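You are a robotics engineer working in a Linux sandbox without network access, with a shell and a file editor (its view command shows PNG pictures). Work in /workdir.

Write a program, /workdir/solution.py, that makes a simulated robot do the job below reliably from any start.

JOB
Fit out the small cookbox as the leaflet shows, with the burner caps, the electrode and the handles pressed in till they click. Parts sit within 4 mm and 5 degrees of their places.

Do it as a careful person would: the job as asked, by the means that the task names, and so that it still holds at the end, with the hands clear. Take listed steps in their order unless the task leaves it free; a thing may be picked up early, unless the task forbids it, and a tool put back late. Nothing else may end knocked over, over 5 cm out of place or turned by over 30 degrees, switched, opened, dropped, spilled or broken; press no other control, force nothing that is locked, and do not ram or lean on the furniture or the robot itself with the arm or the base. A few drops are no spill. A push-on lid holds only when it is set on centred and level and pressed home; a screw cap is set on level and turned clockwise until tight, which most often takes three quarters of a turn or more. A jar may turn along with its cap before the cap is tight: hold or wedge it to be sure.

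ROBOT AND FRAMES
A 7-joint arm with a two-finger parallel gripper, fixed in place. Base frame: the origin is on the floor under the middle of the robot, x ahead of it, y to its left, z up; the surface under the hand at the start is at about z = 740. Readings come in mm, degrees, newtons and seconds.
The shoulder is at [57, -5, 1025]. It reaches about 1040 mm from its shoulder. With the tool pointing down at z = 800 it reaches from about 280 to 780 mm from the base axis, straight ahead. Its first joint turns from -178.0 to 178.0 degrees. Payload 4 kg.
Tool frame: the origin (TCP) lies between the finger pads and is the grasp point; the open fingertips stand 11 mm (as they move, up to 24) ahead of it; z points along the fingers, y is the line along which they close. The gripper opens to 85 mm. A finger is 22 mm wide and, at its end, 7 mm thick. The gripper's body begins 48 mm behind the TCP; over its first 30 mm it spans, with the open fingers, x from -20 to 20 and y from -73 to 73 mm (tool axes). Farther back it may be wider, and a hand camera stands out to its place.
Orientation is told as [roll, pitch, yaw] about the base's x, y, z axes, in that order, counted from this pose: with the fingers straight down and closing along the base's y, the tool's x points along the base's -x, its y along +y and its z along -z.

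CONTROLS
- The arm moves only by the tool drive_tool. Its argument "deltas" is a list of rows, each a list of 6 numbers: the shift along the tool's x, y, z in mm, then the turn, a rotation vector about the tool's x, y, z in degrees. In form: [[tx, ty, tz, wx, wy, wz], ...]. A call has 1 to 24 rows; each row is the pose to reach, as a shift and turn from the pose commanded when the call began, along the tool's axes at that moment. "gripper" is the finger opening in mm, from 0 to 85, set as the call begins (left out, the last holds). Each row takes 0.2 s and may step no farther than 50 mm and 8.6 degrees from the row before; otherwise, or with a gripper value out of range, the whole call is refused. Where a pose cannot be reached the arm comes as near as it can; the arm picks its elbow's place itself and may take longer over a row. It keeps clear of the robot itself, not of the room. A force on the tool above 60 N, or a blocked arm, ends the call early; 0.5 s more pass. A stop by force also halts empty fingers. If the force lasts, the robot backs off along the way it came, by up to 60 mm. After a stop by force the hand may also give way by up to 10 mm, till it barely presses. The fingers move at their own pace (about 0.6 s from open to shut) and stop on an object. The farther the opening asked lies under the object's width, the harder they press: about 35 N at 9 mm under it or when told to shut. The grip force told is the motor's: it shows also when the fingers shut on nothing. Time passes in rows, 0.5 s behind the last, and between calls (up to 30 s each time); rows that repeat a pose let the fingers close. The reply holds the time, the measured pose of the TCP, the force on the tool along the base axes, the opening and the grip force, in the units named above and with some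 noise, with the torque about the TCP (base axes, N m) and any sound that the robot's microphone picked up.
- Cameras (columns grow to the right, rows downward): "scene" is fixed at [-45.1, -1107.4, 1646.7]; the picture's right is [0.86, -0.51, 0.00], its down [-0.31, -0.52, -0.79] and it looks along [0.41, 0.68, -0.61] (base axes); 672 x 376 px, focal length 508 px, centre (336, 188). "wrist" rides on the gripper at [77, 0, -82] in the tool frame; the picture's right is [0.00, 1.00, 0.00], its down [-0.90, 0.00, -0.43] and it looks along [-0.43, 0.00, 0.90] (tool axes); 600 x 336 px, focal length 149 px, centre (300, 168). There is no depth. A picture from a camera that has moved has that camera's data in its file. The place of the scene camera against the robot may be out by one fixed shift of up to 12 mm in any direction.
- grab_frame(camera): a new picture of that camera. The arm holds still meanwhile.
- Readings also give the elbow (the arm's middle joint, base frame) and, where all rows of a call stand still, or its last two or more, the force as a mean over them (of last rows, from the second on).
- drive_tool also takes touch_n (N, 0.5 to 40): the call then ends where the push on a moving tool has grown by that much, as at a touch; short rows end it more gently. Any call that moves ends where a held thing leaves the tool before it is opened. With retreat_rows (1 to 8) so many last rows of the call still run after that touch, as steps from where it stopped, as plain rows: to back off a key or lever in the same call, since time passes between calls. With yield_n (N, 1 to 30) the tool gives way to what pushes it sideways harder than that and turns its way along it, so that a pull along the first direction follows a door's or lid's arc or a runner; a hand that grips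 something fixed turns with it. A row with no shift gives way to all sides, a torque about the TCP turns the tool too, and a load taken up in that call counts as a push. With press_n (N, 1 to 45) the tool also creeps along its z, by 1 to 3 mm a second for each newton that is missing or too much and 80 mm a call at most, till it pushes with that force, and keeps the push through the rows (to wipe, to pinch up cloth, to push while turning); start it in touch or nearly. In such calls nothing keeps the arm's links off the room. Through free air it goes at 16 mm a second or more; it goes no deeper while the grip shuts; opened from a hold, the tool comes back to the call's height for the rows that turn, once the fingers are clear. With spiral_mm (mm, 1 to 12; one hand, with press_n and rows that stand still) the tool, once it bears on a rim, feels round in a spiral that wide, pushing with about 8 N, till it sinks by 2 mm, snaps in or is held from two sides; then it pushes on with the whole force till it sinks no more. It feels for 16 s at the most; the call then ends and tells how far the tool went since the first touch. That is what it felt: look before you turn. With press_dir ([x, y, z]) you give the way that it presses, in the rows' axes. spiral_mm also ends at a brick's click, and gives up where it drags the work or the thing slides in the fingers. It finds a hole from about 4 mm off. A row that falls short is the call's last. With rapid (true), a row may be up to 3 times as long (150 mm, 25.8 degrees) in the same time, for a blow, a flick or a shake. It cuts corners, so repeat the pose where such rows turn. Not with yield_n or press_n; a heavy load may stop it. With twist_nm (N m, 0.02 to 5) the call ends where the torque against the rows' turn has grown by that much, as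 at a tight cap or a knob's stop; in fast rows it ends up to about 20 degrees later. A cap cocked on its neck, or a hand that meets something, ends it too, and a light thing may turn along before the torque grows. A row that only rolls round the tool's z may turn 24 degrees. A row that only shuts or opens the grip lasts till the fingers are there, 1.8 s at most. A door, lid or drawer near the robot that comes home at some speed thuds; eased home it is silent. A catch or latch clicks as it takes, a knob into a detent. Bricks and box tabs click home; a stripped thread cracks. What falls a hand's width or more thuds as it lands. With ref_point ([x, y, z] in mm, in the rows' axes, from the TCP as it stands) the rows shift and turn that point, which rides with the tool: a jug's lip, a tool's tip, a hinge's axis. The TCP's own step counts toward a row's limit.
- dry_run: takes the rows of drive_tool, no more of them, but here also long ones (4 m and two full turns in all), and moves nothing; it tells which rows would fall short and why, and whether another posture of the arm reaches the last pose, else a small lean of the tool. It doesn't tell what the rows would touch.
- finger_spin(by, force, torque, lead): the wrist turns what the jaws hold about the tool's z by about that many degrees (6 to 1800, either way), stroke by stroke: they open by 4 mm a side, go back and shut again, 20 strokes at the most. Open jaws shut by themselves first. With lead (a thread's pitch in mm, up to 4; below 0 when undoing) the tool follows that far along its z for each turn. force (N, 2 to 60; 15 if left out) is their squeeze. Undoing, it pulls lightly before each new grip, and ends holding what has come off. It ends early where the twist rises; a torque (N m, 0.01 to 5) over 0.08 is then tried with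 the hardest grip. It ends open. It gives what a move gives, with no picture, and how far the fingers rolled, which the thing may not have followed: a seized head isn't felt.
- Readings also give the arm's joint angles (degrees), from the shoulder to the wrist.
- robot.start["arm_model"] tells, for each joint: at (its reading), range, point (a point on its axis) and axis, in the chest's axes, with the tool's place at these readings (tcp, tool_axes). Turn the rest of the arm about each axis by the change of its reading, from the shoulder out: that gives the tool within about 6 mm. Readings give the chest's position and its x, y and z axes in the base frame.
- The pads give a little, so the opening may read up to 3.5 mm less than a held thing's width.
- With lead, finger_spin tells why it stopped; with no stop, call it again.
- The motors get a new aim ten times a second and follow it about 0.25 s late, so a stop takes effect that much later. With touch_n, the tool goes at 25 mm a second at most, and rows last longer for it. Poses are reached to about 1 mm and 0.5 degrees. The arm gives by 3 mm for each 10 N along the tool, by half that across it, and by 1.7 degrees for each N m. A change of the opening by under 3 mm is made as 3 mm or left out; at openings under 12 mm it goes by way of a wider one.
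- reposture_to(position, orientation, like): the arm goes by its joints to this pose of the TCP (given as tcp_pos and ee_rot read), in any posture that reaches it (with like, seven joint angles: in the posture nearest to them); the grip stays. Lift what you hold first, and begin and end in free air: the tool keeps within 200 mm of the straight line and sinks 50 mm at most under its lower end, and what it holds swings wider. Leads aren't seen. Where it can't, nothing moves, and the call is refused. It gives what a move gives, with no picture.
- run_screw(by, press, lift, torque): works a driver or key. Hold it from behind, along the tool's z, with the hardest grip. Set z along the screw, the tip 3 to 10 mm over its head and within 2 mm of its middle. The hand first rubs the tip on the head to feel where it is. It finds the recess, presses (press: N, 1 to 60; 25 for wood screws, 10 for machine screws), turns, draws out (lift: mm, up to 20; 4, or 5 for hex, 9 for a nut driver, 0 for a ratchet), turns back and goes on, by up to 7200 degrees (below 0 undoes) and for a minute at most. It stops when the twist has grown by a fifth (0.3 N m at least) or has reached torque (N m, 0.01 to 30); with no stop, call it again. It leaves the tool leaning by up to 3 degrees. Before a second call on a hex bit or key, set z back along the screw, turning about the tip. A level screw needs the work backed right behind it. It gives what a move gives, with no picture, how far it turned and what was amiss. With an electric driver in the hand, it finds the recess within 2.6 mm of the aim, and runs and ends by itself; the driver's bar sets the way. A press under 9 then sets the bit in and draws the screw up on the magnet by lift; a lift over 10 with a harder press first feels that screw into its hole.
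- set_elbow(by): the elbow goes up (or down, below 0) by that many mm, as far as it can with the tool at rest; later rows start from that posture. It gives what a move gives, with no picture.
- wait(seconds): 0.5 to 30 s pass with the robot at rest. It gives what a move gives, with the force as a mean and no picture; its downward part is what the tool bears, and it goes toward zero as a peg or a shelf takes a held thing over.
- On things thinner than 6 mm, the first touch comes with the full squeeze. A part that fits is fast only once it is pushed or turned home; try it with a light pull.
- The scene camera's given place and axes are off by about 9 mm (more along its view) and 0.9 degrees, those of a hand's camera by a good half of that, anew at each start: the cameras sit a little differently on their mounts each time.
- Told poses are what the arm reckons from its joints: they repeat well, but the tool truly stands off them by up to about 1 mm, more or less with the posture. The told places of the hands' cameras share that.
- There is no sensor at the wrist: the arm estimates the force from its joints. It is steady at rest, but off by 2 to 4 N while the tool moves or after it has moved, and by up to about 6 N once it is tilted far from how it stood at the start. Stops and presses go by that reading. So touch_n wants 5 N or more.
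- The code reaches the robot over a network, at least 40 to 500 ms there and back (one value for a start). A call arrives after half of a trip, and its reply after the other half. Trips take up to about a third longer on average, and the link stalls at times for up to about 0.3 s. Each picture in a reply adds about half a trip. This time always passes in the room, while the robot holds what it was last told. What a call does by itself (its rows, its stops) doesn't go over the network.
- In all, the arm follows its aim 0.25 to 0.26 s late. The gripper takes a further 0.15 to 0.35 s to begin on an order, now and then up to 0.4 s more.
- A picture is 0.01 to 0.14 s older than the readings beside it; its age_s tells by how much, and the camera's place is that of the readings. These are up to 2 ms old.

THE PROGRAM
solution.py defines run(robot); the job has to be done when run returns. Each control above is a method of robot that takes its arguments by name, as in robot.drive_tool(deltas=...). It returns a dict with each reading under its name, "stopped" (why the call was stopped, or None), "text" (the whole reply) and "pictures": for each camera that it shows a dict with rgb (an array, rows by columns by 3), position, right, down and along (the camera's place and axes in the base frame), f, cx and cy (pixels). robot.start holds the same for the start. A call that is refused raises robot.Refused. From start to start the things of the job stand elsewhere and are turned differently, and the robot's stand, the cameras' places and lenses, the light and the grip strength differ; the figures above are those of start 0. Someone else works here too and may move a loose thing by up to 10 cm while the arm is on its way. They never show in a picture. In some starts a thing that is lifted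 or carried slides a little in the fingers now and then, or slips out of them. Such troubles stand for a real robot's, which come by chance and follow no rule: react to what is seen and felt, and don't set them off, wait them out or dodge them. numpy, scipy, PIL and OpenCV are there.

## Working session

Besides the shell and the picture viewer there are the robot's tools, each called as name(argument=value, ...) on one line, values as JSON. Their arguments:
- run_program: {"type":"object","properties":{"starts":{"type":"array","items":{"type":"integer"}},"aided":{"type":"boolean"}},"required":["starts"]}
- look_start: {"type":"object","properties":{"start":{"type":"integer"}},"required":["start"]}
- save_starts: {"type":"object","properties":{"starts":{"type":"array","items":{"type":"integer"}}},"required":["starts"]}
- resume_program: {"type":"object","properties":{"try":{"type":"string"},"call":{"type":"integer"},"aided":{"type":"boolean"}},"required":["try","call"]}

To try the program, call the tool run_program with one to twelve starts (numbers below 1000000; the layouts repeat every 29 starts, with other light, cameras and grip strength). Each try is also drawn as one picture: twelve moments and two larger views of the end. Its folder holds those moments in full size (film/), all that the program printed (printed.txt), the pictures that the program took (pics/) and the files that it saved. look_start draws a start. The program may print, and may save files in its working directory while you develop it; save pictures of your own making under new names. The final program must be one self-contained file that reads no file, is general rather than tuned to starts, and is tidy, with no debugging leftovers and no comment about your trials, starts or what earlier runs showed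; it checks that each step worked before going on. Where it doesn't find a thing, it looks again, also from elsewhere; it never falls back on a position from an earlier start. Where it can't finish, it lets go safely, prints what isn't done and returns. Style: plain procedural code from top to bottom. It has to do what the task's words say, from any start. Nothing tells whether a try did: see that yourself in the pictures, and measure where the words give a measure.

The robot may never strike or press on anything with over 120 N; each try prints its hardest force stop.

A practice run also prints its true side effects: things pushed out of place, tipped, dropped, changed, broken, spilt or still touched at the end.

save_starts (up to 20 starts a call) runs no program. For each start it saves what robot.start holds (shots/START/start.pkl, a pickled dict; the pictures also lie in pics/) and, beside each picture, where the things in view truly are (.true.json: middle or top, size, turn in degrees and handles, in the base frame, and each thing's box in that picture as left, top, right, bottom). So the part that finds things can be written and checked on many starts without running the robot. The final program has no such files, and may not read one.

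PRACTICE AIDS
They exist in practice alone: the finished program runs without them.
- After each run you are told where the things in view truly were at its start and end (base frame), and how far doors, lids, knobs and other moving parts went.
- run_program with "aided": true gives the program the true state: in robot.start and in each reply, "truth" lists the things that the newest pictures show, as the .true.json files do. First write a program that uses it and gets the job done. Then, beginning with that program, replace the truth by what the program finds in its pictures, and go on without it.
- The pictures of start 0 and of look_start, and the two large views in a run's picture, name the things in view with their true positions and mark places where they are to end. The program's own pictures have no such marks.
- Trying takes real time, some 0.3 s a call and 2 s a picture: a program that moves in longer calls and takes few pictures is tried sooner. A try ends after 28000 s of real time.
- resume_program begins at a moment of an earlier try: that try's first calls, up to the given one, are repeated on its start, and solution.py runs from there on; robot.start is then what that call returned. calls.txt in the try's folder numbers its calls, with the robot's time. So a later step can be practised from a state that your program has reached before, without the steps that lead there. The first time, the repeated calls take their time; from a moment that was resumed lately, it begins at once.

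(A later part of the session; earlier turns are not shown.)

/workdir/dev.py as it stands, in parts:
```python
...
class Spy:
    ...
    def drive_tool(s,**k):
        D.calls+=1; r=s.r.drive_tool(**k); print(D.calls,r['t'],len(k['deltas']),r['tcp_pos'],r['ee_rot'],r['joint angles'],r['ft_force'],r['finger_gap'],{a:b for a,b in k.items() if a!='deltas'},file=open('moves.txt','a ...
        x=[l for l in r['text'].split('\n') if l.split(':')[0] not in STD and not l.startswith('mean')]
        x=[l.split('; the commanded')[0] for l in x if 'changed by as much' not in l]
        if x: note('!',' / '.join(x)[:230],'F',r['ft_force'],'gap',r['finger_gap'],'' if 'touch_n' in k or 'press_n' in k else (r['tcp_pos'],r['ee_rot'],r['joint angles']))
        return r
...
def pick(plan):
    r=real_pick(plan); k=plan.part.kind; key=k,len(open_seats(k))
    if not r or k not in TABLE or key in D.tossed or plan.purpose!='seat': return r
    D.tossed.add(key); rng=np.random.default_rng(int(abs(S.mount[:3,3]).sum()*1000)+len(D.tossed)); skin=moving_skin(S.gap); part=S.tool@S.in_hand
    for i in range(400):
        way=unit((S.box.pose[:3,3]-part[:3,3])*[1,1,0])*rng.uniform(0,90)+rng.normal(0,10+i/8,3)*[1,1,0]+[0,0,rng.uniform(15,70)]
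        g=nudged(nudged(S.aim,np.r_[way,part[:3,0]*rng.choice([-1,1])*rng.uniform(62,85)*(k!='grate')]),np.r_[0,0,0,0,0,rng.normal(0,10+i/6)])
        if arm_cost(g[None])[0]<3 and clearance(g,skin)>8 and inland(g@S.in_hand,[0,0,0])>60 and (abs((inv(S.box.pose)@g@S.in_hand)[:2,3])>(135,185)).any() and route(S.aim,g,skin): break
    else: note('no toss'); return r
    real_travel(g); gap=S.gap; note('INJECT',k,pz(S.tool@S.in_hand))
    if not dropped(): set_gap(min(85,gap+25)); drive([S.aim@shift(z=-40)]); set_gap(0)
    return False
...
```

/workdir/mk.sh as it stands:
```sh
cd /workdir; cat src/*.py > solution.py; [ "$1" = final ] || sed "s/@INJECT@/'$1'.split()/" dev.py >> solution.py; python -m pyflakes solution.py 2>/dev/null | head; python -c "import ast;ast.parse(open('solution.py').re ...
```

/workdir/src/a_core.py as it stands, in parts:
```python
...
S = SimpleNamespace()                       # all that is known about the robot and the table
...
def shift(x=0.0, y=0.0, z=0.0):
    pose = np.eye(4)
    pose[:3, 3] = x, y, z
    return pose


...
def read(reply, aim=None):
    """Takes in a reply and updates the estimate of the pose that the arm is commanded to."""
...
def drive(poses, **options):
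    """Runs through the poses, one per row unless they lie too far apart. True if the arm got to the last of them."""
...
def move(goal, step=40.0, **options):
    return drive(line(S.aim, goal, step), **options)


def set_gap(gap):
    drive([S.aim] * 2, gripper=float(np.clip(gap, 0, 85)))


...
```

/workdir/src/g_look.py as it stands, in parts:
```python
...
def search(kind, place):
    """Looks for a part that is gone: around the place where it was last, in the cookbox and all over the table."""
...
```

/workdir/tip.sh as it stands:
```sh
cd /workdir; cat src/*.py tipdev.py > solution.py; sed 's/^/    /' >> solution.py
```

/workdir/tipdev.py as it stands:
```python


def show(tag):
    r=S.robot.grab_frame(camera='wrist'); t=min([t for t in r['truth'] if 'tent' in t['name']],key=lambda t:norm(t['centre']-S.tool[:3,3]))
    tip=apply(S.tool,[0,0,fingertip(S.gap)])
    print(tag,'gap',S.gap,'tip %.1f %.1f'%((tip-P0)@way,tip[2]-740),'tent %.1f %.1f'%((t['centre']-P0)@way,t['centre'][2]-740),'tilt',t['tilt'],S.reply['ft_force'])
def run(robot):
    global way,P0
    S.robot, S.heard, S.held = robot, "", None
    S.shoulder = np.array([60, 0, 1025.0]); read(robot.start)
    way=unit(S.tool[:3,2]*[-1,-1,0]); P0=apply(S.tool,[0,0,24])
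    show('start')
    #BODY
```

```bash
cd /workdir && sed -i "s/if arm_cost(g\[None\])\[0\]<3 and clearance(g,skin)>8/if arm_cost(g[None])[0]<3 and clearance(shift(z=300)@g,ring(0,0,90,-380,8))>20 and clearance(g,skin)>8/; s/'changed by as much' not in l\]/'changed by as much' not in l and 'stops so far' not in l]/" dev.py && bash mk.sh "T:burner T:tube T:tent T:handle"
```

```text
2038 solution.py
```

run_program(starts=[110,111,114,121,112,113,116,117], aided=true)

```text
start 110: the program ran to its end; ended at 2639 s after 1170 calls; force stops 0; side effects: none; picture: runs/030_start110/film.png
truly, at the start (base frame, mm): short burner middle [349.0, 369.0, 759.0], turned 180.0 degrees; small grate middle [395.0, -360.0, 745.0], turned 10.0 degrees; short burner middle [403.0, 369.0, 759.0], turned 180.0 degrees; small grate middle [582.0, -326.0, 745.0], turned -170.0 degrees; short heat tent middle [462.0, 364.0, 752.0], turned 2.0 degrees; short heat tent middle [559.0, 372.0, 752.0], turned 7.0 degrees; short heat tent middle [707.0, 392.0, 752.0], turned 38.0 degrees; crossover tube middle [418.0, 95.0, 747.0], turned -92.0 degrees; burner cap middle [400.0, 208.0, 749.0], turned -41.0 degrees; burner cap middle [452.0, -187.0, 749.0], turned -120.0 degrees; carry handle middle [416.0, -29.0, 757.0], turned 163.0 degrees; carry handle middle [345.0, -163.0, 750.0], turned 56.0 degrees; spark electrode middle [306.0, 290.0, 760.0], turned -135.0 degrees; small cookbox middle [569.0, 41.0, 786.0], turned -90.0 degrees
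truly, at the end (base frame, mm): small grate middle [395.0, -360.0, 745.0], turned 10.0 degrees; short burner middle [521.0, 532.0, 750.0], turned 127.0 degrees; small grate middle [582.0, -326.0, 745.0], turned -170.0 degrees; short heat tent middle [569.0, 113.0, 806.0], turned 90.0 degrees; short heat tent middle [570.0, -30.0, 806.0], turned -90.0 degrees; short heat tent middle [570.0, 41.0, 806.0], turned 90.0 degrees; crossover tube middle [589.0, 41.0, 778.0], turned 90.0 degrees; burner cap middle [400.0, 208.0, 749.0], turned -41.0 degrees; burner cap middle [452.0, -187.0, 749.0], turned -120.0 degrees; carry handle middle [569.0, -114.0, 823.0], turned 90.0 degrees; carry handle middle [569.0, 196.0, 823.0], turned -90.0 degrees; spark electrode middle [306.0, 290.0, 760.0], turned -135.0 degrees; small cookbox middle [569.0, 41.0, 786.0], turned -90.0 degrees
The burner slipped out of the fingers.
The burner slipped out of the fingers.
The tube slipped out of the fingers.
The tent slipped out of the fingers.
The tent slipped out of the fingers.
The tent slipped out of the fingers.
The handle slipped out of the fingers.
The handle slipped out of the fingers.
The handle slipped out of the fingers.
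Not fitted: 1 x burner, 2 x cap, 1 x electrode, 2 x grate

start 111: the program ran to its end; ended at 2136 s after 1077 calls; force stops 0; side effects: none; picture: runs/030_start111/film.png
truly, at the start (base frame, mm): short burner middle [163.0, 401.0, 759.0], turned -135.0 degrees; small grate middle [689.0, -86.0, 745.0], turned 42.0 degrees; short burner middle [201.0, 440.0, 759.0], turned -135.0 degrees; small grate middle [814.0, 153.0, 745.0], turned 32.0 degrees; short heat tent middle [278.0, 472.0, 752.0], turned -149.0 degrees; short heat tent middle [335.0, 536.0, 752.0], turned 43.0 degrees; short heat tent middle [394.0, 672.0, 752.0], turned -140.0 degrees; crossover tube middle [358.0, 299.0, 747.0], turned -43.0 degrees; burner cap middle [235.0, 321.0, 749.0], turned -122.0 degrees; burner cap middle [579.0, 17.0, 749.0], turned -23.0 degrees; carry handle middle [450.0, 188.0, 757.0], turned 20.0 degrees; carry handle middle [450.0, 110.0, 763.0], turned 45.0 degrees; spark electrode middle [277.0, 342.0, 760.0], turned 11.0 degrees; small cookbox middle [550.0, 325.0, 786.0], turned -45.0 degrees
truly, at the end (base frame, mm): small grate middle [689.0, -86.0, 745.0], turned 42.0 degrees; small grate middle [814.0, 153.0, 745.0], turned 32.0 degrees; short heat tent middle [499.0, 377.0, 806.0], turned -45.0 degrees; short heat tent middle [551.0, 325.0, 806.0], turned -45.0 degrees; short heat tent middle [602.0, 274.0, 806.0], turned 135.0 degrees; crossover tube middle [564.0, 340.0, 778.0], turned 135.0 degrees; burner cap middle [234.0, 321.0, 749.0], turned -122.0 degrees; burner cap middle [579.0, 17.0, 749.0], turned -23.0 degrees; carry handle middle [247.0, 559.0, 785.0], turned 131.0 degrees; carry handle middle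 [660.0, 216.0, 823.0], turned 135.0 degrees; spark electrode middle [259.0, 316.0, 747.0], turned -28.0 degrees; small cookbox middle [550.0, 325.0, 786.0], turned -45.0 degrees
The burner slipped out of the fingers.
The burner slipped out of the fingers.
The tube slipped out of the fingers.
The tent slipped out of the fingers.
The tent slipped out of the fingers.
The tent slipped out of the fingers.
The handle slipped out of the fingers.
The handle slipped out of the fingers.
The handle slipped out of the fingers.
Not fitted: 2 x cap, 1 x electrode, 2 x grate, 1 x handle

start 114: the program ran to its end; ended at 1507 s after 869 calls; force stops 0; side effects: none; picture: runs/030_start114/film.png
truly, at the start (base frame, mm): short burner middle [267.0, 542.0, 750.0], turned 180.0 degrees; small grate middle [348.0, -174.0, 745.0], turned -2.0 degrees; short burner middle [353.0, 469.0, 759.0], turned 180.0 degrees; small grate middle [604.0, -226.0, 745.0], turned 94.0 degrees; short heat tent middle [419.0, 474.0, 752.0], turned -9.0 degrees; short heat tent middle [520.0, 515.0, 752.0], turned -10.0 degrees; short heat tent middle [637.0, 505.0, 752.0], turned 7.0 degrees; crossover tube middle [372.0, 203.0, 747.0], turned 78.0 degrees; burner cap middle [341.0, 103.0, 749.0], turned -137.0 degrees; burner cap middle [378.0, 26.0, 749.0], turned 123.0 degrees; carry handle middle [296.0, 219.0, 763.0], turned 0.0 degrees; carry handle middle [312.0, -30.0, 757.0], turned 97.0 degrees; spark electrode middle [366.0, 327.0, 760.0], turned -112.0 degrees
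truly, at the end (base frame, mm): small grate middle [348.0, -174.0, 745.0], turned -2.0 degrees; small grate middle [604.0, -226.0, 745.0], turned 94.0 degrees; short heat tent middle [519.0, 70.0, 806.0], turned -90.0 degrees; short heat tent middle [520.0, 214.0, 806.0], turned 90.0 degrees; short heat tent middle [520.0, 141.0, 806.0], turned -90.0 degrees; crossover tube middle [539.0, 142.0, 778.0], turned 90.0 degrees; burner cap middle [341.0, 103.0, 749.0], turned -137.0 degrees; burner cap middle [378.0, 26.0, 749.0], turned 123.0 degrees; carry handle middle [519.0, 296.0, 823.0], turned 90.0 degrees; carry handle middle [519.0, -14.0, 823.0], turned 90.0 degrees; spark electrode middle [366.0, 327.0, 760.0], turned -112.0 degrees; small cookbox middle [519.0, 141.0, 786.0], turned -90.0 degrees; cookbox leaflet middle [751.0, 105.0, 873.0], turned -91.0 degrees
The burner slipped out of the fingers.
The burner slipped out of the fingers.
The tube slipped out of the fingers.
The tent slipped out of the fingers.
The tent slipped out of the fingers.
The tent slipped out of the fingers.
The tent slipped out of the fingers.
The handle slipped out of the fingers.
The handle slipped out of the fingers.
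Not fitted: 2 x cap, 1 x electrode, 2 x grate

start 121: the program ran to its end; ended at 2381 s after 1044 calls; force stops 0; side effects: none; picture: runs/030_start121/film.png
truly, at the start (base frame, mm): short burner middle [499.0, 269.0, 759.0], turned 180.0 degrees; small grate middle [535.0, -386.0, 745.0], turned 4.0 degrees; short burner middle [553.0, 269.0, 759.0], turned 180.0 degrees; small grate middle [786.0, -441.0, 745.0], turned 93.0 degrees; short heat tent middle [619.0, 273.0, 752.0], turned 6.0 degrees; short heat tent middle [715.0, 275.0, 752.0], turned -14.0 degrees; short heat tent middle [848.0, 261.0, 752.0], turned -171.0 degrees; crossover tube middle [571.0, -122.0, 747.0], turned 96.0 degrees; burner cap middle [634.0, 135.0, 749.0], turned 78.0 degrees; carry handle middle [476.0, 131.0, 750.0], turned -79.0 degrees; carry handle middle [496.0, -140.0, 763.0], turned 0.0 degrees; spark electrode middle [462.0, 197.0, 760.0], turned 135.0 degrees
truly, at the end (base frame, mm): short burner middle [553.0, 215.0, 758.0], turned 177.0 degrees; small grate middle [535.0, -386.0, 745.0], turned 4.0 degrees; small grate middle [786.0, -441.0, 745.0], turned 93.0 degrees; short heat tent middle [721.0, 2.0, 806.0], turned -92.0 degrees; short heat tent middle [719.0, -70.0, 806.0], turned 88.0 degrees; short heat tent middle [716.0, -142.0, 806.0], turned 88.0 degrees; crossover tube middle [739.0, -70.0, 778.0], turned 89.0 degrees; burner cap middle [635.0, 135.0, 749.0], turned 76.0 degrees; burner cap middle [700.0, -295.0, 749.0], turned -113.0 degrees; carry handle middle [724.0, 85.0, 823.0], turned 88.0 degrees; carry handle middle [714.0, -225.0, 823.0], turned 88.0 degrees; spark electrode middle [462.0, 197.0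, 760.0], turned 135.0 degrees; small cookbox middle [719.0, -70.0, 786.0], turned -92.0 degrees
The burner slipped out of the fingers.
The tube slipped out of the fingers.
The tent slipped out of the fingers.
The tent slipped out of the fingers.
The tent slipped out of the fingers.
The tent slipped out of the fingers.
The handle slipped out of the fingers.
The handle slipped out of the fingers.
Not fitted: 1 x burner, 2 x cap, 1 x electrode, 2 x grate

start 112: the program ran to its end; ended at 1329 s after 705 calls; force stops 0; side effects: none; picture: runs/030_start112/film.png
truly, at the start (base frame, mm): short burner middle [385.0, 549.0, 751.0], turned 25.0 degrees; small grate middle [451.0, -225.0, 745.0], turned 1.0 degrees; short burner middle [353.0, 332.0, 750.0], turned 176.0 degrees; small grate middle [668.0, -231.0, 745.0], turned 180.0 degrees; short heat tent middle [542.0, 441.0, 752.0], turned 2.0 degrees; short heat tent middle [622.0, 441.0, 752.0], turned 0.0 degrees; short heat tent middle [764.0, 383.0, 752.0], turned -86.0 degrees; crossover tube middle [468.0, 161.0, 747.0], turned 73.0 degrees; burner cap middle [454.0, 310.0, 749.0], turned -101.0 degrees; burner cap middle [406.0, 280.0, 749.0], turned -6.0 degrees; carry handle middle [396.0, 169.0, 763.0], turned 0.0 degrees; carry handle middle [396.0, 10.0, 763.0], turned 0.0 degrees; spark electrode middle [433.0, 432.0, 764.0], turned -49.0 degrees; small cookbox middle [619.0, 91.0, 786.0], turned -90.0 degrees
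truly, at the end (base frame, mm): short burner middle [616.0, 163.0, 778.0], turned -90.0 degrees; small grate middle [451.0, -225.0, 745.0], turned 1.0 degrees; short burner middle [617.0, 19.0, 778.0], turned -90.0 degrees; small grate middle [668.0, -231.0, 745.0], turned 180.0 degrees; short heat tent middle [619.0, 91.0, 806.0], turned -90.0 degrees; short heat tent middle [619.0, 19.0, 806.0], turned -90.0 degrees; short heat tent middle [620.0, 163.0, 806.0], turned -90.0 degrees; crossover tube middle [639.0, 91.0, 778.0], turned -90.0 degrees; burner cap middle [454.0, 311.0, 749.0], turned -101.0 degrees; burner cap middle [406.0, 280.0, 749.0], turned -6.0 degrees; carry handle middle [619.0, -64.0, 823.0], turned -90.0 degrees; carry handle middle [619.0, 246.0, 823.0], turned -90.0 degrees; spark electrode middle [433.0, 432.0, 764.0], turned -49.0 degrees; small cookbox middle [619.0, 91.0, 786.0], turned -90.0 degrees
The burner slipped out of the fingers.
The burner slipped out of the fingers.
The tube slipped out of the fingers.
The tent slipped out of the fingers.
The tent slipped out of the fingers.
The tent slipped out of the fingers.
The handle slipped out of the fingers.
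The handle slipped out of the fingers.
Not fitted: 2 x cap, 1 x electrode, 2 x grate

start 113: the program ran to its end; ended at 3709 s after 1598 calls; force stops 0; side effects: none; picture: runs/030_start113/film.png
truly, at the start (base frame, mm): short burner middle [408.0, 346.0, 750.0], turned -6.0 degrees; small grate middle [495.0, -439.0, 745.0], turned -173.0 degrees; short burner middle [503.0, 269.0, 759.0], turned 180.0 degrees; small grate middle [756.0, -421.0, 745.0], turned 36.0 degrees; short heat tent middle [570.0, 272.0, 752.0], turned -3.0 degrees; short heat tent middle [733.0, 256.0, 752.0], turned -1.0 degrees; short heat tent middle [867.0, 339.0, 752.0], turned -9.0 degrees; crossover tube middle [506.0, 69.0, 747.0], turned -60.0 degrees; burner cap middle [498.0, -28.0, 749.0], turned 16.0 degrees; carry handle middle [446.0, 19.0, 763.0], turned 0.0 degrees; carry handle middle [494.0, -233.0, 759.0], turned -134.0 degrees; spark electrode middle [492.0, 159.0, 760.0], turned -8.0 degrees; small cookbox middle [669.0, -59.0, 786.0], turned -90.0 degrees
truly, at the end (base frame, mm): small grate middle [495.0, -439.0, 745.0], turned -173.0 degrees; short burner middle [414.0, 436.0, 750.0], turned -110.0 degrees; small grate middle [756.0, -421.0, 745.0], turned 36.0 degrees; short heat tent middle [676.0, -3.0, 806.0], turned -92.0 degrees; short heat tent middle [673.0, -74.0, 806.0], turned -92.0 degrees; short heat tent middle [669.0, -146.0, 806.0], turned -93.0 degrees; crossover tube middle [693.0, -75.0, 778.0], turned -93.0 degrees; burner cap middle [497.0, -29.0, 749.0], turned 16.0 degrees; carry handle middle [666.0, -229.0, 823.0], turned -93.0 degrees; spark electrode middle [468.0, 169.0, 747.0], turned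 67.0 degrees; small cookbox middle [672.0, -74.0, 786.0], turned -92.0 degrees
The burner slipped out of the fingers.
The burner slipped out of the fingers.
The tube slipped out of the fingers.
The tent slipped out of the fingers.
The tent slipped out of the fingers.
The tent slipped out of the fingers.
The tent slipped out of the fingers.
The tent slipped out of the fingers.
The tent slipped out of the fingers.
The handle slipped out of the fingers.
The handle slipped out of the fingers.
Not fitted: 1 x burner, 2 x cap, 1 x electrode, 2 x grate, 1 x handle

start 116: the program ran to its end; ended at 2180 s after 1235 calls; force stops 0; side effects: cb burner0 on the floor; picture: runs/030_start116/film.png
truly, at the start (base frame, mm): short burner middle [389.0, 365.0, 754.0], turned -166.0 degrees; small grate middle [436.0, -461.0, 745.0], turned -22.0 degrees; short burner middle [453.0, 269.0, 759.0], turned 180.0 degrees; small grate middle [678.0, -434.0, 745.0], turned -8.0 degrees; short heat tent middle [528.0, 258.0, 752.0], turned -166.0 degrees; short heat tent middle [649.0, 278.0, 752.0], turned 12.0 degrees; short heat tent middle [797.0, 265.0, 752.0], turned 23.0 degrees; crossover tube middle [453.0, -10.0, 747.0], turned -69.0 degrees; burner cap middle [437.0, 119.0, 749.0], turned 82.0 degrees; burner cap middle [410.0, 169.0, 749.0], turned 131.0 degrees; carry handle middle [396.0, 19.0, 763.0], turned 0.0 degrees; carry handle middle [457.0, -274.0, 757.0], turned -69.0 degrees; spark electrode middle [476.0, 72.0, 760.0], turned -43.0 degrees; small cookbox middle [619.0, -59.0, 786.0], turned -90.0 degrees
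truly, at the end (base frame, mm): short burner middle [-193.0, 229.0, 12.0], turned 76.0 degrees; small grate middle [436.0, -461.0, 745.0], turned -22.0 degrees; small grate middle [678.0, -434.0, 745.0], turned -8.0 degrees; short heat tent middle [876.0, 271.0, 750.0], turned -155.0 degrees; short heat tent middle [630.0, 17.0, 806.0], turned -93.0 degrees; short heat tent middle [627.0, -55.0, 806.0], turned 86.0 degrees; crossover tube middle [647.0, -56.0, 778.0], turned 86.0 degrees; burner cap middle [437.0, 119.0, 749.0], turned 82.0 degrees; burner cap middle [410.0, 169.0, 749.0], turned 131.0 degrees; carry handle middle [638.0, 100.0, 823.0], turned -94.0 degrees; carry handle middle [617.0, -209.0, 823.0], turned 86.0 degrees; spark electrode middle [476.0, 72.0, 760.0], turned -43.0 degrees; small cookbox middle [627.0, -55.0, 786.0], turned -94.0 degrees
The burner slipped out of the fingers.
The tube slipped out of the fingers.
The tent slipped out of the fingers.
The tent slipped out of the fingers.
The handle slipped out of the fingers.
The handle slipped out of the fingers.
Not fitted: 1 x burner, 2 x cap, 1 x electrode, 1 x tent, 2 x grate

start 117: the program ran to its end; ended at 2328 s after 1106 calls; force stops 0; side effects: cb handle0 on the floor; picture: runs/030_start117/film.png
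truly, at the start (base frame, mm): short burner middle [226.0, 376.0, 750.0], turned 123.0 degrees; small grate middle [562.0, -24.0, 745.0], turned 45.0 degrees; short burner middle [235.0, 596.0, 750.0], turned -136.0 degrees; small grate middle [807.0, 106.0, 745.0], turned 93.0 degrees; short heat tent middle [159.0, 510.0, 752.0], turned 42.0 degrees; short heat tent middle [475.0, 550.0, 752.0], turned 49.0 degrees; short heat tent middle [303.0, 601.0, 752.0], turned 46.0 degrees; crossover tube middle [311.0, 295.0, 747.0], turned 143.0 degrees; burner cap middle [340.0, 481.0, 749.0], turned -159.0 degrees; carry handle middle [70.0, 347.0, 750.0], turned 46.0 degrees; carry handle middle [379.0, 110.0, 763.0], turned 45.0 degrees; spark electrode middle [422.0, 189.0, 760.0], turned -163.0 degrees; small cookbox middle [479.0, 325.0, 786.0], turned -45.0 degrees
truly, at the end (base frame, mm): small grate middle [562.0, -24.0, 745.0], turned 45.0 degrees; small grate middle [807.0, 106.0, 745.0], turned 93.0 degrees; short heat tent middle [480.0, 326.0, 806.0], turned -45.0 degrees; short heat tent middle [429.0, 376.0, 806.0], turned -45.0 degrees; short heat tent middle [530.0, 274.0, 806.0], turned -45.0 degrees; crossover tube middle [459.0, 381.0, 761.0], turned 34.0 degrees; burner cap middle [384.0, 497.0, 749.0], turned 148.0 degrees; carry handle middle [99.0, 272.0, 10.0], turned -38.0 degrees; carry handle middle [589.0, 216.0, 823.0], turned -45.0 degrees; spark electrode middle [388.0, 175.0, 747.0], turned 74.0 degrees; small cookbox middle [479.0, 325.0, 786.0], turned -45.0 degrees
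The burner slipped out of the fingers.
The burner slipped out of the fingers.
The tube slipped out of the fingers.
The tent slipped out of the fingers.
The tent slipped out of the fingers.
The tent slipped out of the fingers.
The handle slipped out of the fingers.
Not fitted: 2 x cap, 1 x tube, 1 x electrode, 2 x grate, 1 x handle
```

```bash
cd /workdir; python story.py 030 420
```

```text
== 030_start110 L23 2639 c1170 p417  END cpu 1014
  0 bur SEAT INJ SEAT
  227 bur SEAT INJ hu(152,0.8 e5/11) st(160,1.1 e5/19) hu(148,0.9) st(92,0.7 e3/-49) SLIDE hu(35,1.1 e1/-111) LAY150 hu(36,1.0 e3/-106) st(145,0.9 e3/3) LAY90 ih4 ih4 hu(34,0.1 e80/-56) st(98,0.1 e79/8) NONE hu(15,0.0 e240/15) survey NONE hu(98,0.1 e254/8) st(85,0.2 e243/-5) hu(126,0.0 e244/126) survey NONE hu(139,0.2 e246/139) st(25,0.2 e251/25) hu(122,0.0 e228/122) survey hu(104,0.1 e337/14) st(100,0.1 e338/10) NONE hu(179,0
  1173 tub SLIDE SEAT INJ hu(3,0.3 e3/-87) st(180,1.4 e1/90) LAY90 SEAT
  1369 ten SEAT INJ SEAT
  1458 ten SEAT INJ hu(164,0.2 e114/94) st(164,0.4 e114/94) survey hu(141,0.3 e44/141) SLIDE hit8 slide- SLIDE hit8 slide- SLIDE SEAT
  1708 ten NONE hu(4,0.1 e130/4) survey LAY88 LAY88 LAY88 SEAT INJ REACH hu(30,0.1 e136/30) SEAT
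  2037 han SEAT INJ hu(78,0.7 e24/-12) st(44,1.0 e26/-46) LAY90 LAY0 SEAT
  2258 han LAY90 LAY0 SEAT INJ LAY90 drop lay- hu(47,0.1 e166/47) st(47,0.1 e167/47) hu(89,0.3 e325/89) st(89,0.3 e325/89) LAY90 LAY90 SEAT hit7
== 030_start111 L24 2136 c1077 p381  END cpu 550
  0 bur SEAT INJ SEAT
  233 bur LAY150 LAY90 hu(47,0.1 e213/-43) st(40,0.1 e213/-50) LAY0 SEAT INJ LAY150 LAY90 LAY0 SEAT
  628 tub SLIDE SEAT INJ hu(22,0.9 e17/22) st(76,1.2 e6/76) st(0,1.4 e11/0) SLIDE hit11 slide- SEAT
  800 ten SEAT drop INJ SEAT
  882 ten SEAT INJ SEAT
  987 ten LAY88 LAY88 LAY88 LAY88 LAY88 LAY88 SEAT INJ SEAT
  1389 han SEAT INJ hu(106,1.1 e21/97) st(74,1.2 e7/65) hu(9,1.7) SEAT
  1519 han LAY90 drop lay- hu(91,0.3 e33/1) SLIDE LAY90 ih6 hit6 LAY0 drop lay- hu(124,0.0 e123/34) st(94,0.1 e125/4) NONE hu(48,0.1 e185/48) survey st(90,0.2 e235/90) hu(64,0.0 e207/64) st(62,0.2 e233/62) NONE hu(61,0.0 e208/61) survey st(94,0.2 e281/94) hu(158,0.3 e159/158) st(158,0.4 e159/158) NONE hu(109,0.1 e204/109) survey st(90,0.5 e241/90) hu(127,0.0 e211/127) st(90,0.2 e228/90) NONE hu(49,0.1 e211/49) survey NONE st(90
== 030_start112 L25 1329 c705 p222  END cpu 263
  0 bur SEAT INJ st(4,0.8 e3/-1) hu(11,0.7 e4/6) SEAT
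  224 bur SEAT INJ SEAT
  344 tub SLIDE SEAT INJ hu(20,1.0 e26/-70) st(72,0.5 e20/-18) LAY90 SEAT
  567 ten SEAT INJ SEAT
  655 ten SEAT INJ SEAT
  745 ten LAY88 SEAT INJ SEAT
  875 han SEAT INJ hu(89,1.4) SEAT
  987 han SLIDE LAY90 hit3 LAY0 SEAT INJ LAY90 LAY90 LAY0 SEAT
== 030_start113 L26 3708 c1598 p589  END cpu 851
  0 bur SEAT drop pick- SEAT INJ hu(98,0.3 e128/-68) st(98,0.3 e128/-68) survey hu(0,0.0 e301/-166) hu(117,0.3 e349/-49) st(118,0.5 e349/-48) SEAT
  423 bur NONE hu(0,0.0 e81/0) survey NONE hu(69,0.0 e122/69) survey st(115,0.5 e19/-51) hu(15,0.9 e1/-151) st(165,0.8 e3/-1) LAY150 st(110,0.2 e8/-36) hu(45,0.2 e3/-101) st(110,0.2 e8/-36) NONE hu(0,0.0 e81/0) survey st(90,0.2 e7/-56) hu(34,0.7 e2/-112) st(106,0.1 e8/-40) NONE hu(0,0.0 e81/0) survey NONE hu(0,0.0 e81/0) survey hu(169,0.5 e2/23) LAY90 ih17 hit17 lay- ih18 hit17 lay- ih17 hit16 lay- ih16 hit16 lay- ih10 hit9 la
  1120 tub SEAT INJ hu(38,0.4 e220/16) hu(15,0.2 e209/15) st(90,0.2 e207/90) survey NONE hu(77,0.2 e219/55) survey NONE hu(12,0.2 e220/-9) survey NONE hu(127,0.3 e218/106) survey NONE drop hu(173,0.2 e182/91) survey NONE hu(97,2.2 e1/15) st(127,1.6 e1/45) LAY90 SEAT
  1618 ten SEAT INJ hu(48,0.4 e182/48) st(50,0.6 e182/50) survey SEAT
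  1784 ten SLIDE SEAT ih6 pick- SEAT pick- SEAT pick- SEAT INJ hu(17,0.2 e383/17) st(17,0.3 e386/17) LAY88 drop lay- LAY88 LAY88 LAY88 drop lay- LAY88 LAY88 SEAT
  2454 ten LAY88 LAY88 LAY88 LAY88 LAY88 LAY88 LAY88 SEAT INJ BOX- hu(144,0.1 e191/144) LAY88 SEAT hit6 hit8
  3124 han SEAT INJ hu(91,1.1) SEAT
  3288 han LAY90 LAY0 SEAT INJ hu(162,0.3 e7/-18) hu(85,0.5 e340/85) st(85,0.7 e340/85) hu(169,0.2 e141/169) st(80,0.4 e146/80) hu(87,0.9 e317/87) st(87,1.1 e312/87) hu(35,0.3 e216/35) st(35,0.5 e215/35) NONE hu(128,0.2 e25/-52) survey NONE st(101,1.3 e7/-79) NONE NONE NONE NONE GAVEUP
== 030_start114 L27 1507 c869 p275  END cpu 296
  0 bur SEAT INJ SEAT
  211 bur LAY1 SEAT INJ hu(38,0.9 e1/-103) st(133,0.9 e2/-8) LAY90 ih4 LAY0 SEAT
  449 tub SLIDE SEAT INJ hu(19,0.9 e9/-64) st(158,1.4 e5/75) LAY90 LAY90 SEAT
  657 ten SEAT INJ SEAT
  738 ten SEAT INJ SEAT
  823 ten LAY88 LAY88 LAY88 drop lay- LAY88 SEAT INJ LAY88 SEAT
  1116 han SEAT INJ hu(145,0.5 e36/55) SEAT
  1220 han LAY90 LAY0 SEAT INJ hu(90,2.0) SLIDE LAY90 LAY0 SEAT
== 030_start116 L0 2180 c1235 p437  END cpu 550
  0 bur SEAT INJ survey hu(45,0.0 e256/19) SEAT
  260 bur NONE hu(50,0.1 e576/50) st(97,0.1 e576/97) hu(177,0.0 e151/177) survey NONE hu(0,0.0 e81/0) survey NONE hu(0,0.0 e81/0) survey NONE hu(0,0.0 e81/0) survey NONE hu(0,0.0 e81/0) survey hu(96,0.2 e134/96) st(96,0.3 e134/96) NONE hu(0,0.0 e81/0) survey GAVEUP
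  584 tub SEAT INJ hu(13,2.2 e1/-155) st(82,1.4 e2/-86) st(95,1.4 e2/-73) LAY90 SEAT hit8 hit7 hit6 hit6 hit6 aside NONE LAY90 SEAT
  902 ten SEAT INJ SEAT
  992 ten SEAT INJ hu(83,0.4 e192/-3) st(83,0.3 e192/-3) survey BOX- hu(13,0.6 e192/13) SLIDE SEAT
  1190 ten hu(135,0.6 e386/135) st(135,0.6 e388/135) NONE hu(92,0.0 e122/92) survey SLIDE hit14 slide- SLIDE hit23 slide- SLIDE hit23 slide- SLIDE hit23 slide- SLIDE hit23 slide- SLIDE hit23 slide- SLIDE hit23 slide- SLIDE hit23 slide- SLIDE hit21 slide- SLIDE hit23 slide- SLIDE hit23 slide- SLIDE hit23 slide- SLIDE hit23 slide- SLIDE hit23 slide- SLIDE hit23 slide- SLIDE hit21 slide- SLIDE hit23 slide- SLIDE hit22 slide- SLIDE
  1760 han SEAT INJ REACH SEAT
  1849 han SLIDE LAY90 LAY0 SEAT INJ SLIDE SLIDE LAY90 LAY90 SEAT
== 030_start117 L1 2328 c1106 p403  END cpu 676
  0 bur SEAT INJ hu(72,0.1 e81/-92) SEAT
  237 bur LAY150 LAY90 hu(107,0.1 e223/17) st(88,0.6 e207/-2) LAY0 trav- lay- aside st(89,0.7 e3/-1) hu(78,0.0 e215/-12) st(90,0.1 e217/0) LAY0 SEAT INJ LAY180 LAY90 ih3 LAY0 SEAT
  704 tub SLIDE SEAT INJ REPOSTURE hu(7,0.4 e378/-83) st(93,0.3 e379/3) survey hu(91,2.1) NONE NONE st(98,1.0 e1/8) NONE NONE NONE NONE GAVEUP
  923 ten SEAT INJ hu(94,0.5 e19/94) st(94,0.3 e21/94) survey hu(6,0.3 e143/6) SEAT
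  1099 ten SEAT INJ hu(34,1.1 e23/-112) st(145,1.3 e3/-1) hu(36,1.3 e14/-110) st(36,1.0 e16/-110) LAY88 SEAT
  1312 ten NONE hu(162,0.0 e162/162) survey LAY88 LAY88 SEAT INJ hu(117,0.2 e242/47) st(117,0.3 e248/47) drop survey SLIDE LAY88 LAY88 SEAT
  1742 han SEAT INJ hu(87,0.8 e10/-93) st(87,1.5 e9/-93) hu(132,0.3 e173/-48) st(132,0.4 e175/-48) survey NONE SLIDE LAY90 SEAT
  2003 han hu(93,0.1 e780/93) st(93,0.1 e779/93) NONE hu(0,0.0 e176/0) survey hu(170,0.6 e719/170) st(170,0.7 e719/170) NONE hu(83,0.3 e773/83) st(83,0.5 e774/83) hu(131,0.2 e239/131) survey NONE hu(91,0.3 e554/91) st(89,0.5 e564/89) st(94,0.5 e266/94) hu(98,0.2 e252/98) st(98,0.5 e248/98) NONE hu(0,0.0 e176/0) survey hu(78,0.3 e555/78) st(86,0.4 e563/86) NONE GAVEUP
== 030_start121 L5 2381 c1044 p383  END cpu 629
  0 bur SEAT INJ st(9,1.0 e2/8) survey hu(0,0.0 e286/-14) SEAT
  320 bur NONE hu(0,0.0 e81/0) survey hu(4,0.9 e260/4) st(68,0.6 e260/68) NONE hu(84,0.3 e490/70) st(84,0.4 e490/70) hu(0,0.0 e81/0) survey hu(40,0.1 e230/26) st(80,0.2 e230/66) NONE hu(0,0.0 e81/0) survey NONE hu(0,0.0 e81/0) survey NONE hu(6,0.1 e183/-8) st(6,0.4 e180/-8) hu(0,0.0 e81/0) survey NONE hu(42,0.1 e475/28) st(98,0.1 e475/84) hu(153,0.0 e128/153) survey GAVEUP
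  796 tub SLIDE SEAT INJ hu(14,0.3 e22/-77) LAY90 LAY0 ih8 SEAT
  1106 ten SEAT INJ hu(42,0.0 e109/42) SEAT
  1237 ten SEAT drop INJ BOX- BOX- hu(48,0.9 e200/48) st(48,0.9 e200/48) st(42,0.7 e201/42) SEAT pick- st(42,0.6 e201/42) SEAT pick- st(38,0.5 e201/38) SEAT drop BOX- hu(52,0.1 e72/52) SEAT gone pick- SEAT
  1592 ten SLIDE SEAT INJ hu(68,0.0 e110/68) SEAT
  1750 han SEAT INJ hu(92,1.4) LAY90 LAY0 SEAT
  1999 han SLIDE LAY90 hit8 LAY90 hit14 pick- LAY90 SEAT INJ LAY90 SEAT
```

```bash
cd /workdir && cat > t27.py <<'E'
import sys,glob,re
for f in sorted(glob.glob(f'/workdir/runs/{sys.argv[1]}*/log.txt')):
    L=open(f).read().split('\n')
    for i,l in enumerate(L):
        if '>> lay tent' in l and 'tilt88' in l:
            o=[]
            for m in L[i+1:i+60]:
                if '>>' in m: break
                m2=re.sub(r'\s+',' ',m)
                if 'look_in_hand' in m: o.append(re.search(r'TRUE.*',m2).group(0)[4:] if 'TRUE' in m else '-')
                if 'feel' in m: o.append(m2.split()[1]+' '+re.search(r'(True|False), .left [-\d.]+',m2).group(0)[:1]+re.search(r'left ([-\d.]+)',m2).group(1))
                if '!' in m: o.append('!'+m2.split('!')[1][:28])
                if 'study' in m: o.append('=> '+(re.search(r' t\d+ ',m2).group(0) if 'TRUE' in m else '')); break
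            print(f.split('start')[1][:3],l.split()[1],re.sub(r'\s+',' ',re.search(r'lean.*?\]',l).group(0)),'|',' '.join(o))
E
python t27.py 030
```

```text
110 c715 lean 20,62 grip [ -6.8 27.4 -17.8] | [0.4 1.4 1.5] y-0.1 t149  [-0.2 1.3 0.3] y1.8 t93  c728 T-0.4 =>  t146 
110 c745 lean 3,60 grip [ 0. -26.2 -15.9] | [ 1.6 -1.1 0.4] y-0.3 t148  [ 0.6 -1.1 -1.7] y-3.3 t99  c759 T2.0 =>  t146 
110 c776 lean 3,60 grip [ 20. 26.2 -15.9] | [-0.1 0.6 0.9] y0.2 t149  [-0.2 1.3 1.2] y4.8 t92  c789 T-0.3 =>  t0 
111 c491 lean 10,61 grip [ -3.5 -27. -17.2] | [ 0.7 -0.4 0.9] y-0.1 t149  [ 0.7 -0.8 -0.2] y-5.8 t92  c504 T-0.4 =>  t146 
111 c520 lean 3,60 grip [ 0. 26.2 -15.9] | [ 0.7 1.4 -0.6] y-0.2 t148  [ 0.9 0.8 -0.7] y38.7 t91  c533 T0.2 =>  t146 
111 c550 lean 3,60 grip [ 0. -26.2 -15.9] | [ 1. -0.1 -0. ] y0.3 t149  [ 0.5 -1. -0.8] y-14.9 t92  c563 T0.0 =>  t146 
111 c579 lean 3,60 grip [ 0. 26.2 -15.9] | [ 0.7 1.1 -0.8] y-0.0 t150  [ 0.4 0.6 -0.7] y2.1 t93  c592 T0.5 =>  t146 
111 c609 lean 10,61 grip [ -3.5 -27. -17.2] | [ 1.2 -0.9 -0. ] y0.1 t149  [-0. 1.3 -2.1] y6.1 t96  c624 T1.1 =>  t146 
111 c640 lean 3,60 grip [ 0. -26.2 -15.9] | [ 0.5 -0.4 0.2] y0.1 t147  [ 0.4 -0.9 -0.2] y9.8 t90  c653 T-0.5 =>  t0 
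112 c381 lean 3,60 grip [ 0. 26.2 -15.9] | [-0.7 2.1 0.2] y0.1 t147  [ 0. 1.1 -0.5] y40.6 t90  c394 T0.5 =>  t0 
113 c861 lean 10,61 grip [ -3.5 -27. -17.2] | [ 0.5 -0.6 -0.2] y-0.5 t148  ! stopped in row 18: the held =>  t146 
113 c883 lean 10,61 grip [ 23.5 27. -17.2] | [-0.8 -1.3 0.6] y-0.5 t149  [-0.7 0. -0.8] y-5.1 t92  c896 T-0.2 =>  t146 
113 c912 lean 10,61 grip [-16.5 -27. -17.2] | [ 0.2 0.4 -0.7] y0.2 t148  [ 0.1 0.1 -1.2] y39.9 t90  c926 T0.4 =>  t146 
113 c943 lean 10,61 grip [ -3.5 -27. -17.2] | [ 1.1 -1.7 -0.1] y0.1 t151  ! stopped in row 22: the held =>  t146 
113 c966 lean 10,61 grip [ 3.5 -27. -17.2] | [-0.4 1. 0.3] y-0.3 t150  [-0.6 0.2 -1. ] y-1.2 t92  c979 T0.3 =>  t146 
113 c995 lean 10,61 grip [ -3.5 -27. -17.2] | [-0.1 -2.1 0.7] y-0.6 t149  [-1.4 0.7 -0.4] y3.0 t92  c1009 T0.2 =>  t0 
113 c1049 lean 2,60 grip [-20. 26.2 -15.9] | [ 0.1 0.7 -0.4] y-0.0 t148  [ 0.3 -0.7 -0.5] y13.0 t90  c1062 T0.3 =>  t146 
113 c1078 lean 10,61 grip [ -3.5 -27. -17.2] | [ 1. -1.3 0.6] y-0.7 t149  [-0.8 0.6 -0.5] y-1.8 t91  c1092 T-0.3 =>  t146 
113 c1108 lean 3,60 grip [ 0. -26.2 -15.9] | [ 1.3 -0.7 0.1] y0.5 t148  [ 0.1 -0.5 -1.5] y-10.0 t93  c1121 T1.0 =>  t146 
113 c1137 lean 10,61 grip [ -3.5 27. -17.2] | [-0.6 1.5 0.7] y0.2 t150  [-1.3 0.9 -0.8] y6.2 t93  c1150 T-0.1 =>  t146 
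113 c1166 lean 10,61 grip [ 3.5 -27. -17.2] | [ 0.5 -1.3 0.2] y-0.1 t149  [-0.1 -0.8 -0.5] y-16.9 t91  c1179 T0.2 =>  t146 
113 c1195 lean 10,61 grip [ -3.5 27. -17.2] | [-0.3 0.6 -0.2] y0.7 t149  [-0.2 -0.2 -1.5] y-9.1 t91  c1209 T1.1 =>  t146 
113 c1225 lean 20,62 grip [-26.8 27.4 -17.8] | [-0.5 1.1 0.8] y0.3 t149  [-1.3 0.1 0.7] y13.2 t91  c1238 T-0.8 =>  t0 
113 c1289 lean 10,61 grip [ 3.5 27. -17.2] | [-0.2 0.6 -0.4] y-0.3 t150  [ 0.3 0. -1. ] y9.9 t93  c1302 T0.4 =>  t0 
114 c459 lean 2,60 grip [ 0. 26.2 -15.9] | [-2.2 1.5 0.7] y-0.3 t149  [-1.6 1.3 -0.5] y8.1 t91  c472 T0.1 =>  t146 
114 c488 lean 3,60 grip [ 0. -26.2 -15.9] | [0. 0.3 0.5] y-0.1 t147  [-0.9 0.1 2.2] y0.1 t102  c502 F-3.5 =>  t146 
114 c519 lean 3,60 grip [ 20. 26.2 -15.9] | [-1.3 0.8 0.2] y0.0 t148  ! stopped in row 5: the held  =>  t146 
114 c541 lean 3,60 grip [-20. 26.2 -15.9] | [-2. 0.8 1.1] y-0.2 t150  [-2.4 1. 0.1] y-5.7 t93  c554 T0.1 =>  t0 
114 c589 lean 3,60 grip [ 0. 26.2 -15.9] | [-1.5 1.3 0.5] y0.5 t147  [-1. 1. -0.7] y8.1 t90  c603 T0.2 =>  t0 
117 c566 lean 3,60 grip [ 0. -26.2 -15.9] | [ 1.4 -0.7 0.7] y-0.1 t148  [ 0.8 -0.6 0.5] y-19.1 t91  c579 T-0.1 =>  t0 
117 c647 lean 24,60 grip [ 20. 26.2 -15.9] | ! heard: thud F [2.2, 0.7, 1. [-0.5 0.3 0.9] y0.3 t176  [ 0.4 -0.3 -0.3] y-5.1 t93  c661 T0.4 =>  t146 
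117 c677 lean 3,60 grip [ 0. -26.2 -15.9] | [ 0.9 -0.3 1. ] y0.1 t147  [ 1. -0.7 0.3] y-44.0 t90  c690 T-0.1 =>  t0 
117 c762 lean 20,62 grip [ 26.8 27.4 -17.8] | [-0.4 -0.5 1. ] y-1.4 t149  [-0.2 -0.9 0.3] y-8.2 t91  c775 T0.2 =>  t146 
117 c791 lean 3,60 grip [ 0. -26.2 -15.9] | [1. 0. 1.1] y0.4 t148  [ 1.1 -1.3 0.3] y-16.1 t91  c804 T-0.3 =>  t0 
```

```bash
cd /workdir && python t27.py 026; bash tip.sh <<'E'
drive([shift(z=-2)@S.aim]*4,gripper=10.4); show('open')
for gap,reach,rise in (10.4,22,-3),(18.4,20,-2),(30.4,30,0):
    set_gap(gap); show('gap')
    move(shift(*reach*way[:2],rise)@S.aim,4,touch_n=12); show('swept')
E
```

```text
110 c208 lean 3,60 grip [ 0. -26.2 -15.9] | [ 1.2 -0.5 0.8] y0.5 t148  [ 6.2 3.2 -0.3] y5.0 t85  c222 T2.9 =>  t146 
110 c238 lean 3,60 grip [ 0. -26.2 -15.9] | [ 1.8 -1.1 1.7] y-0.3 t149  [ 1.6 -1. -0.5] y-9.9 t92  c251 T1.0 =>  t146 
110 c267 lean 3,60 grip [-20. -26.2 -15.9] | [ 2.2 -0.5 0.7] y0.1 t148  [ 0.9 0.4 -0.3] y-40.0 t91  c280 T0.8 =>  t146 
110 c296 lean 10,61 grip [ 16.5 -27. -17.2] | [ 1.4 -0.9 1.6] y0.2 t149  [ 1.4 -2. 0. ] y-2.9 t92  c309 T0.6 =>  t146 
110 c325 lean 20,62 grip [-26.8 27.4 -17.8] | [-0. 1.2 1.4] y-0.2 t148  [-0.1 1.1 0.5] y12.9 t91  c338 T-0.2 =>  t0 
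111 c167 lean 10,61 grip [ -3.5 -27. -17.2] | ! stops so far: 1 F [0.9, -1. ! stops so far: 1 F [1.0, -1. ! stops so far: 1 F [0.4, -1. ! stops so far: 1 F [0.1, -1. [ 1. -1.3 0.6] y-0.2 t149  ! stops so far: 1 F [0.4, -1. ! stops so far: 1 F [2.5, -0. ! stops so far: 1 F [2.1, 0.3 [ 0.8 -1.2 -0.5] y-7.0 t92  ! stops so far: 1 F [2.1, -0. ! stops so far: 1 F [2.2, -0. ! stops so far: 1 F [2.8, 0.5 c180 T0.3 ! stops so far: 1 F [3.1, 0.5 ! stops so far: 1 F [3.4, 0.5 ! stops so far: 1 F [3.4, 0.6 ! stops so far: 1 F [2.9, 0.6 ! stops so far: 1 F [2.0, -4. ! stops so far: 1 F [1.0, -0. ! stops so far: 1 F [1.8, 0.3 ! stops so far: 1 F [1.2, 1.1 ! stops so far: 1 F [0.6, 0.6 ! stops so far: 1 F [2.0, -1. =>  t146 
111 c196 lean 1,60 grip [ 0. -26.2 -15.9] | ! stops so far: 1 F [1.0, 0.8 ! stops so far: 1 F [0.8, 0.0 ! stops so far: 1 F [2.6, -1. ! stops so far: 1 F [2.8, -2. [ 0.6 -0.9 -0. ] y-0.1 t151  ! stops so far: 1 F [3.0, -1. ! stops so far: 1 F [2.0, -1. ! stops so far: 1 F [1.7, -1. [ 0.7 -0.2 -0.6] y-16.8 t92  ! stops so far: 1 F [1.8, -1. ! stops so far: 1 F [1.9, -1. ! stops so far: 1 F [1.9, -1. c209 T-0.2 ! stops so far: 1 F [2.2, -1. ! stops so far: 1 F [3.2, -2. ! stops so far: 1 F [3.3, -1. ! stops so far: 1 F [2.1, -1. ! stops so far: 1 F [1.3, -1. ! stops so far: 1 F [0.8, -1. ! stops so far: 1 F [2.3, -0. ! stops so far: 1 F [0.2, -0. ! stops so far: 1 F [1.9, 1.1 ! stops so far: 1 F [1.9, 0.9 ! stops so far: 1 F [2.6, 3.1 =>  t146 
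111 c226 lean 3,60 grip [ 0. 26.2 -15.9] | ! stops so far: 1 F [-0.2, -1 ! stops so far: 1 F [-0.3, -1 ! stops so far: 1 F [1.8, -0. ! stops so far: 1 F [1.7, 0.6 [-0.9 0.8 0.2] y-0.2 t147  ! stops so far: 1 F [0.7, 1.3 ! stops so far: 1 F [-1.1, -0 ! stops so far: 1 F [-1.0, -0 [ 0.3 0.4 -1.9] y6.7 t95  ! stops so far: 1 F [-1.0, -0 ! stops so far: 1 F [-1.2, 0. ! stops so far: 1 F [-1.9, 0. c239 T1.8 ! stops so far: 1 F [-1.4, 0. ! stops so far: 1 F [-1.6, -0 ! stops so far: 1 F [-1.5, -0 ! stops so far: 1 F [-1.4, 0. ! stops so far: 1 F [-2.0, 1. ! stops so far: 1 F [-1.0, -0 ! stops so far: 1 F [-2.3, -0 ! stops so far: 1 F [1.9, 0.8 ! stops so far: 1 F [0.2, -1. ! stops so far: 1 F [2.9, 1.9 ! stops so far: 1 F [0.4, -0. ! stops so far: 1 F [1.7, -1. ! stops so far: 1 F [1.5, 2.7 =>  t146 
111 c258 lean 3,60 grip [ 0. -26.2 -15.9] | ! stops so far: 1 F [2.9, -0. ! stops so far: 1 F [2.6, -0. ! stops so far: 1 F [2.8, 0.9 ! stops so far: 1 F [2.5, 0.6 [ 0.8 -0.4 0.3] y-0.4 t148  ! stops so far: 1 F [0.6, -0. ! stops so far: 1 F [-0.6, -0 ! stops so far: 1 F [-2.3, -0 ! stops so far: 1 F [-2.3, -0 [-0.8 -0.2 -0. ] y-25.0 t91  ! stops so far: 1 F [-2.1, -0 ! stops so far: 1 F [-2.1, -0 ! stops so far: 1 F [-2.1, -0 c272 T-0.1 ! stops so far: 1 F [-2.0, -0 ! stops so far: 1 F [-0.3, 0. ! stops so far: 1 F [-0.4, 0. ! stops so far: 1 F [-1.4, -0 ! stops so far: 1 F [-1.4, -0 ! stops so far: 1 F [-1.9, -0 ! out of reach, approached as
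114 c219 lean 3,60 grip [ 0. 26.2 -15.9] | [-1. 2.1 0.7] y0.3 t150  [-1.9 1.5 -0.7] y6.2 t93  c232 T-0.1 =>  t146 
114 c248 lean 3,60 grip [-20. -26.2 -15.9] | [ 0.3 -0. 0.4] y0.4 t149  ! stopped in row 7: the held  =>  t146 
114 c270 lean 3,60 grip [ 20. 26.2 -15.9] | [-1.5 0.9 0.4] y0.3 t147  [-1.1 0.9 -0.1] y-17.9 t90  c283 T-0.0 =>  t146 
114 c299 lean 20,62 grip [ -6.8 -27.4 -17.8] | [-0.2 0.2 -0.2] y0.0 t148  [-0.6 0.3 -0.8] y-7.1 t91  c314 T0.4 =>  t0 
121 c115 lean 5,61 grip [ -3.5 27. -17.2] | [-0.3 0.5 -0.7] y3.1 t149  [ 0.5 0.9 -0.7] y31.2 t91  c128 T-0.2
```

resume_program(try="026_start111", call=180, aided=true)

```text
start 111: the program ran to its end; ended at 402 s after 15 calls; force stops 0; side effects: cb box is still touched; picture: runs/031_start111/film.png
truly, at the start (base frame, mm): short burner middle [163.0, 401.0, 759.0], turned -135.0 degrees; small grate middle [689.0, -86.0, 745.0], turned 42.0 degrees; short burner middle [201.0, 440.0, 759.0], turned -135.0 degrees; small grate middle [814.0, 153.0, 745.0], turned 32.0 degrees; short heat tent middle [278.0, 472.0, 752.0], turned -149.0 degrees; short heat tent middle [335.0, 536.0, 752.0], turned 43.0 degrees; short heat tent middle [394.0, 672.0, 752.0], turned -140.0 degrees; crossover tube middle [358.0, 299.0, 747.0], turned -43.0 degrees; burner cap middle [235.0, 321.0, 749.0], turned -122.0 degrees; burner cap middle [579.0, 17.0, 749.0], turned -23.0 degrees; carry handle middle [450.0, 188.0, 757.0], turned 20.0 degrees; carry handle middle [450.0, 110.0, 763.0], turned 45.0 degrees; spark electrode middle [277.0, 342.0, 760.0], turned 11.0 degrees; small cookbox middle [550.0, 325.0, 786.0], turned -45.0 degrees
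truly, at the end (base frame, mm): short burner middle [163.0, 401.0, 759.0], turned -135.0 degrees; small grate middle [689.0, -86.0, 745.0], turned 42.0 degrees; short burner middle [200.0, 441.0, 759.0], turned -134.0 degrees; small grate middle [814.0, 153.0, 745.0], turned 32.0 degrees; short heat tent middle [250.0, 485.0, 750.0], turned -114.0 degrees; short heat tent middle [550.0, 325.0, 806.0], turned -45.0 degrees; short heat tent middle [284.0, 599.0, 750.0], turned -12.0 degrees; crossover tube middle [358.0, 299.0, 747.0], turned -43.0 degrees; burner cap middle [235.0, 321.0, 749.0], turned -122.0 degrees; burner cap middle [579.0, 17.0, 749.0], turned -23.0 degrees; carry handle middle [450.0, 188.0, 757.0], turned 20.0 degrees; carry handle middle [450.0, 110.0, 763.0], turned 45.0 degrees; spark electrode middle [277.0, 342.0, 760.0], turned 11.0 degrees; small cookbox middle [550.0, 325.0, 786.0], turned -45.0 degrees; burners carton middle [475.0, 872.0, 800.0], turned -46.0 degrees
start gap 5.9 tip -0.4 37.4 tent 3.6 22.0 tilt 92 [2.8, 0.5, 0.3]
open gap 10.0 tip -0.3 35.4 tent -1.3 10.0 tilt 146 [3.1, -0.2, 0.7]
gap gap 10.0 tip -0.3 35.4 tent -1.3 10.0 tilt 146 [3.0, -0.2, 0.7]
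swept gap 10.0 tip 22.1 32.0 tent -1.3 10.0 tilt 146 [2.4, 0.0, 1.5]
gap gap 18.1 tip 21.9 32.4 tent -1.3 10.0 tilt 146 [2.4, 0.0, 1.5]
swept gap 18.1 tip 42.3 29.8 tent -1.3 10.0 tilt 146 [1.9, -0.3, 0.9]
gap gap 30.7 tip 42.3 30.1 tent -1.3 10.0 tilt 146 [1.8, -0.3, 0.9]
swept gap 30.7 tip 72.3 30.9 tent -1.3 10.0 tilt 146 [0.1, 0.3, 1.9]
```

```bash
cd /workdir && bash tip.sh <<'E'
for gap,reach,rise in (12.6,3,-3),(18.4,20,-3),(30.4,20,-2),(30.4,30,0):
    move(shift(*reach*way[:2],rise)@S.aim,4); show('swept')
    set_gap(gap); show('gap')
E
```

```text
(no output)
```

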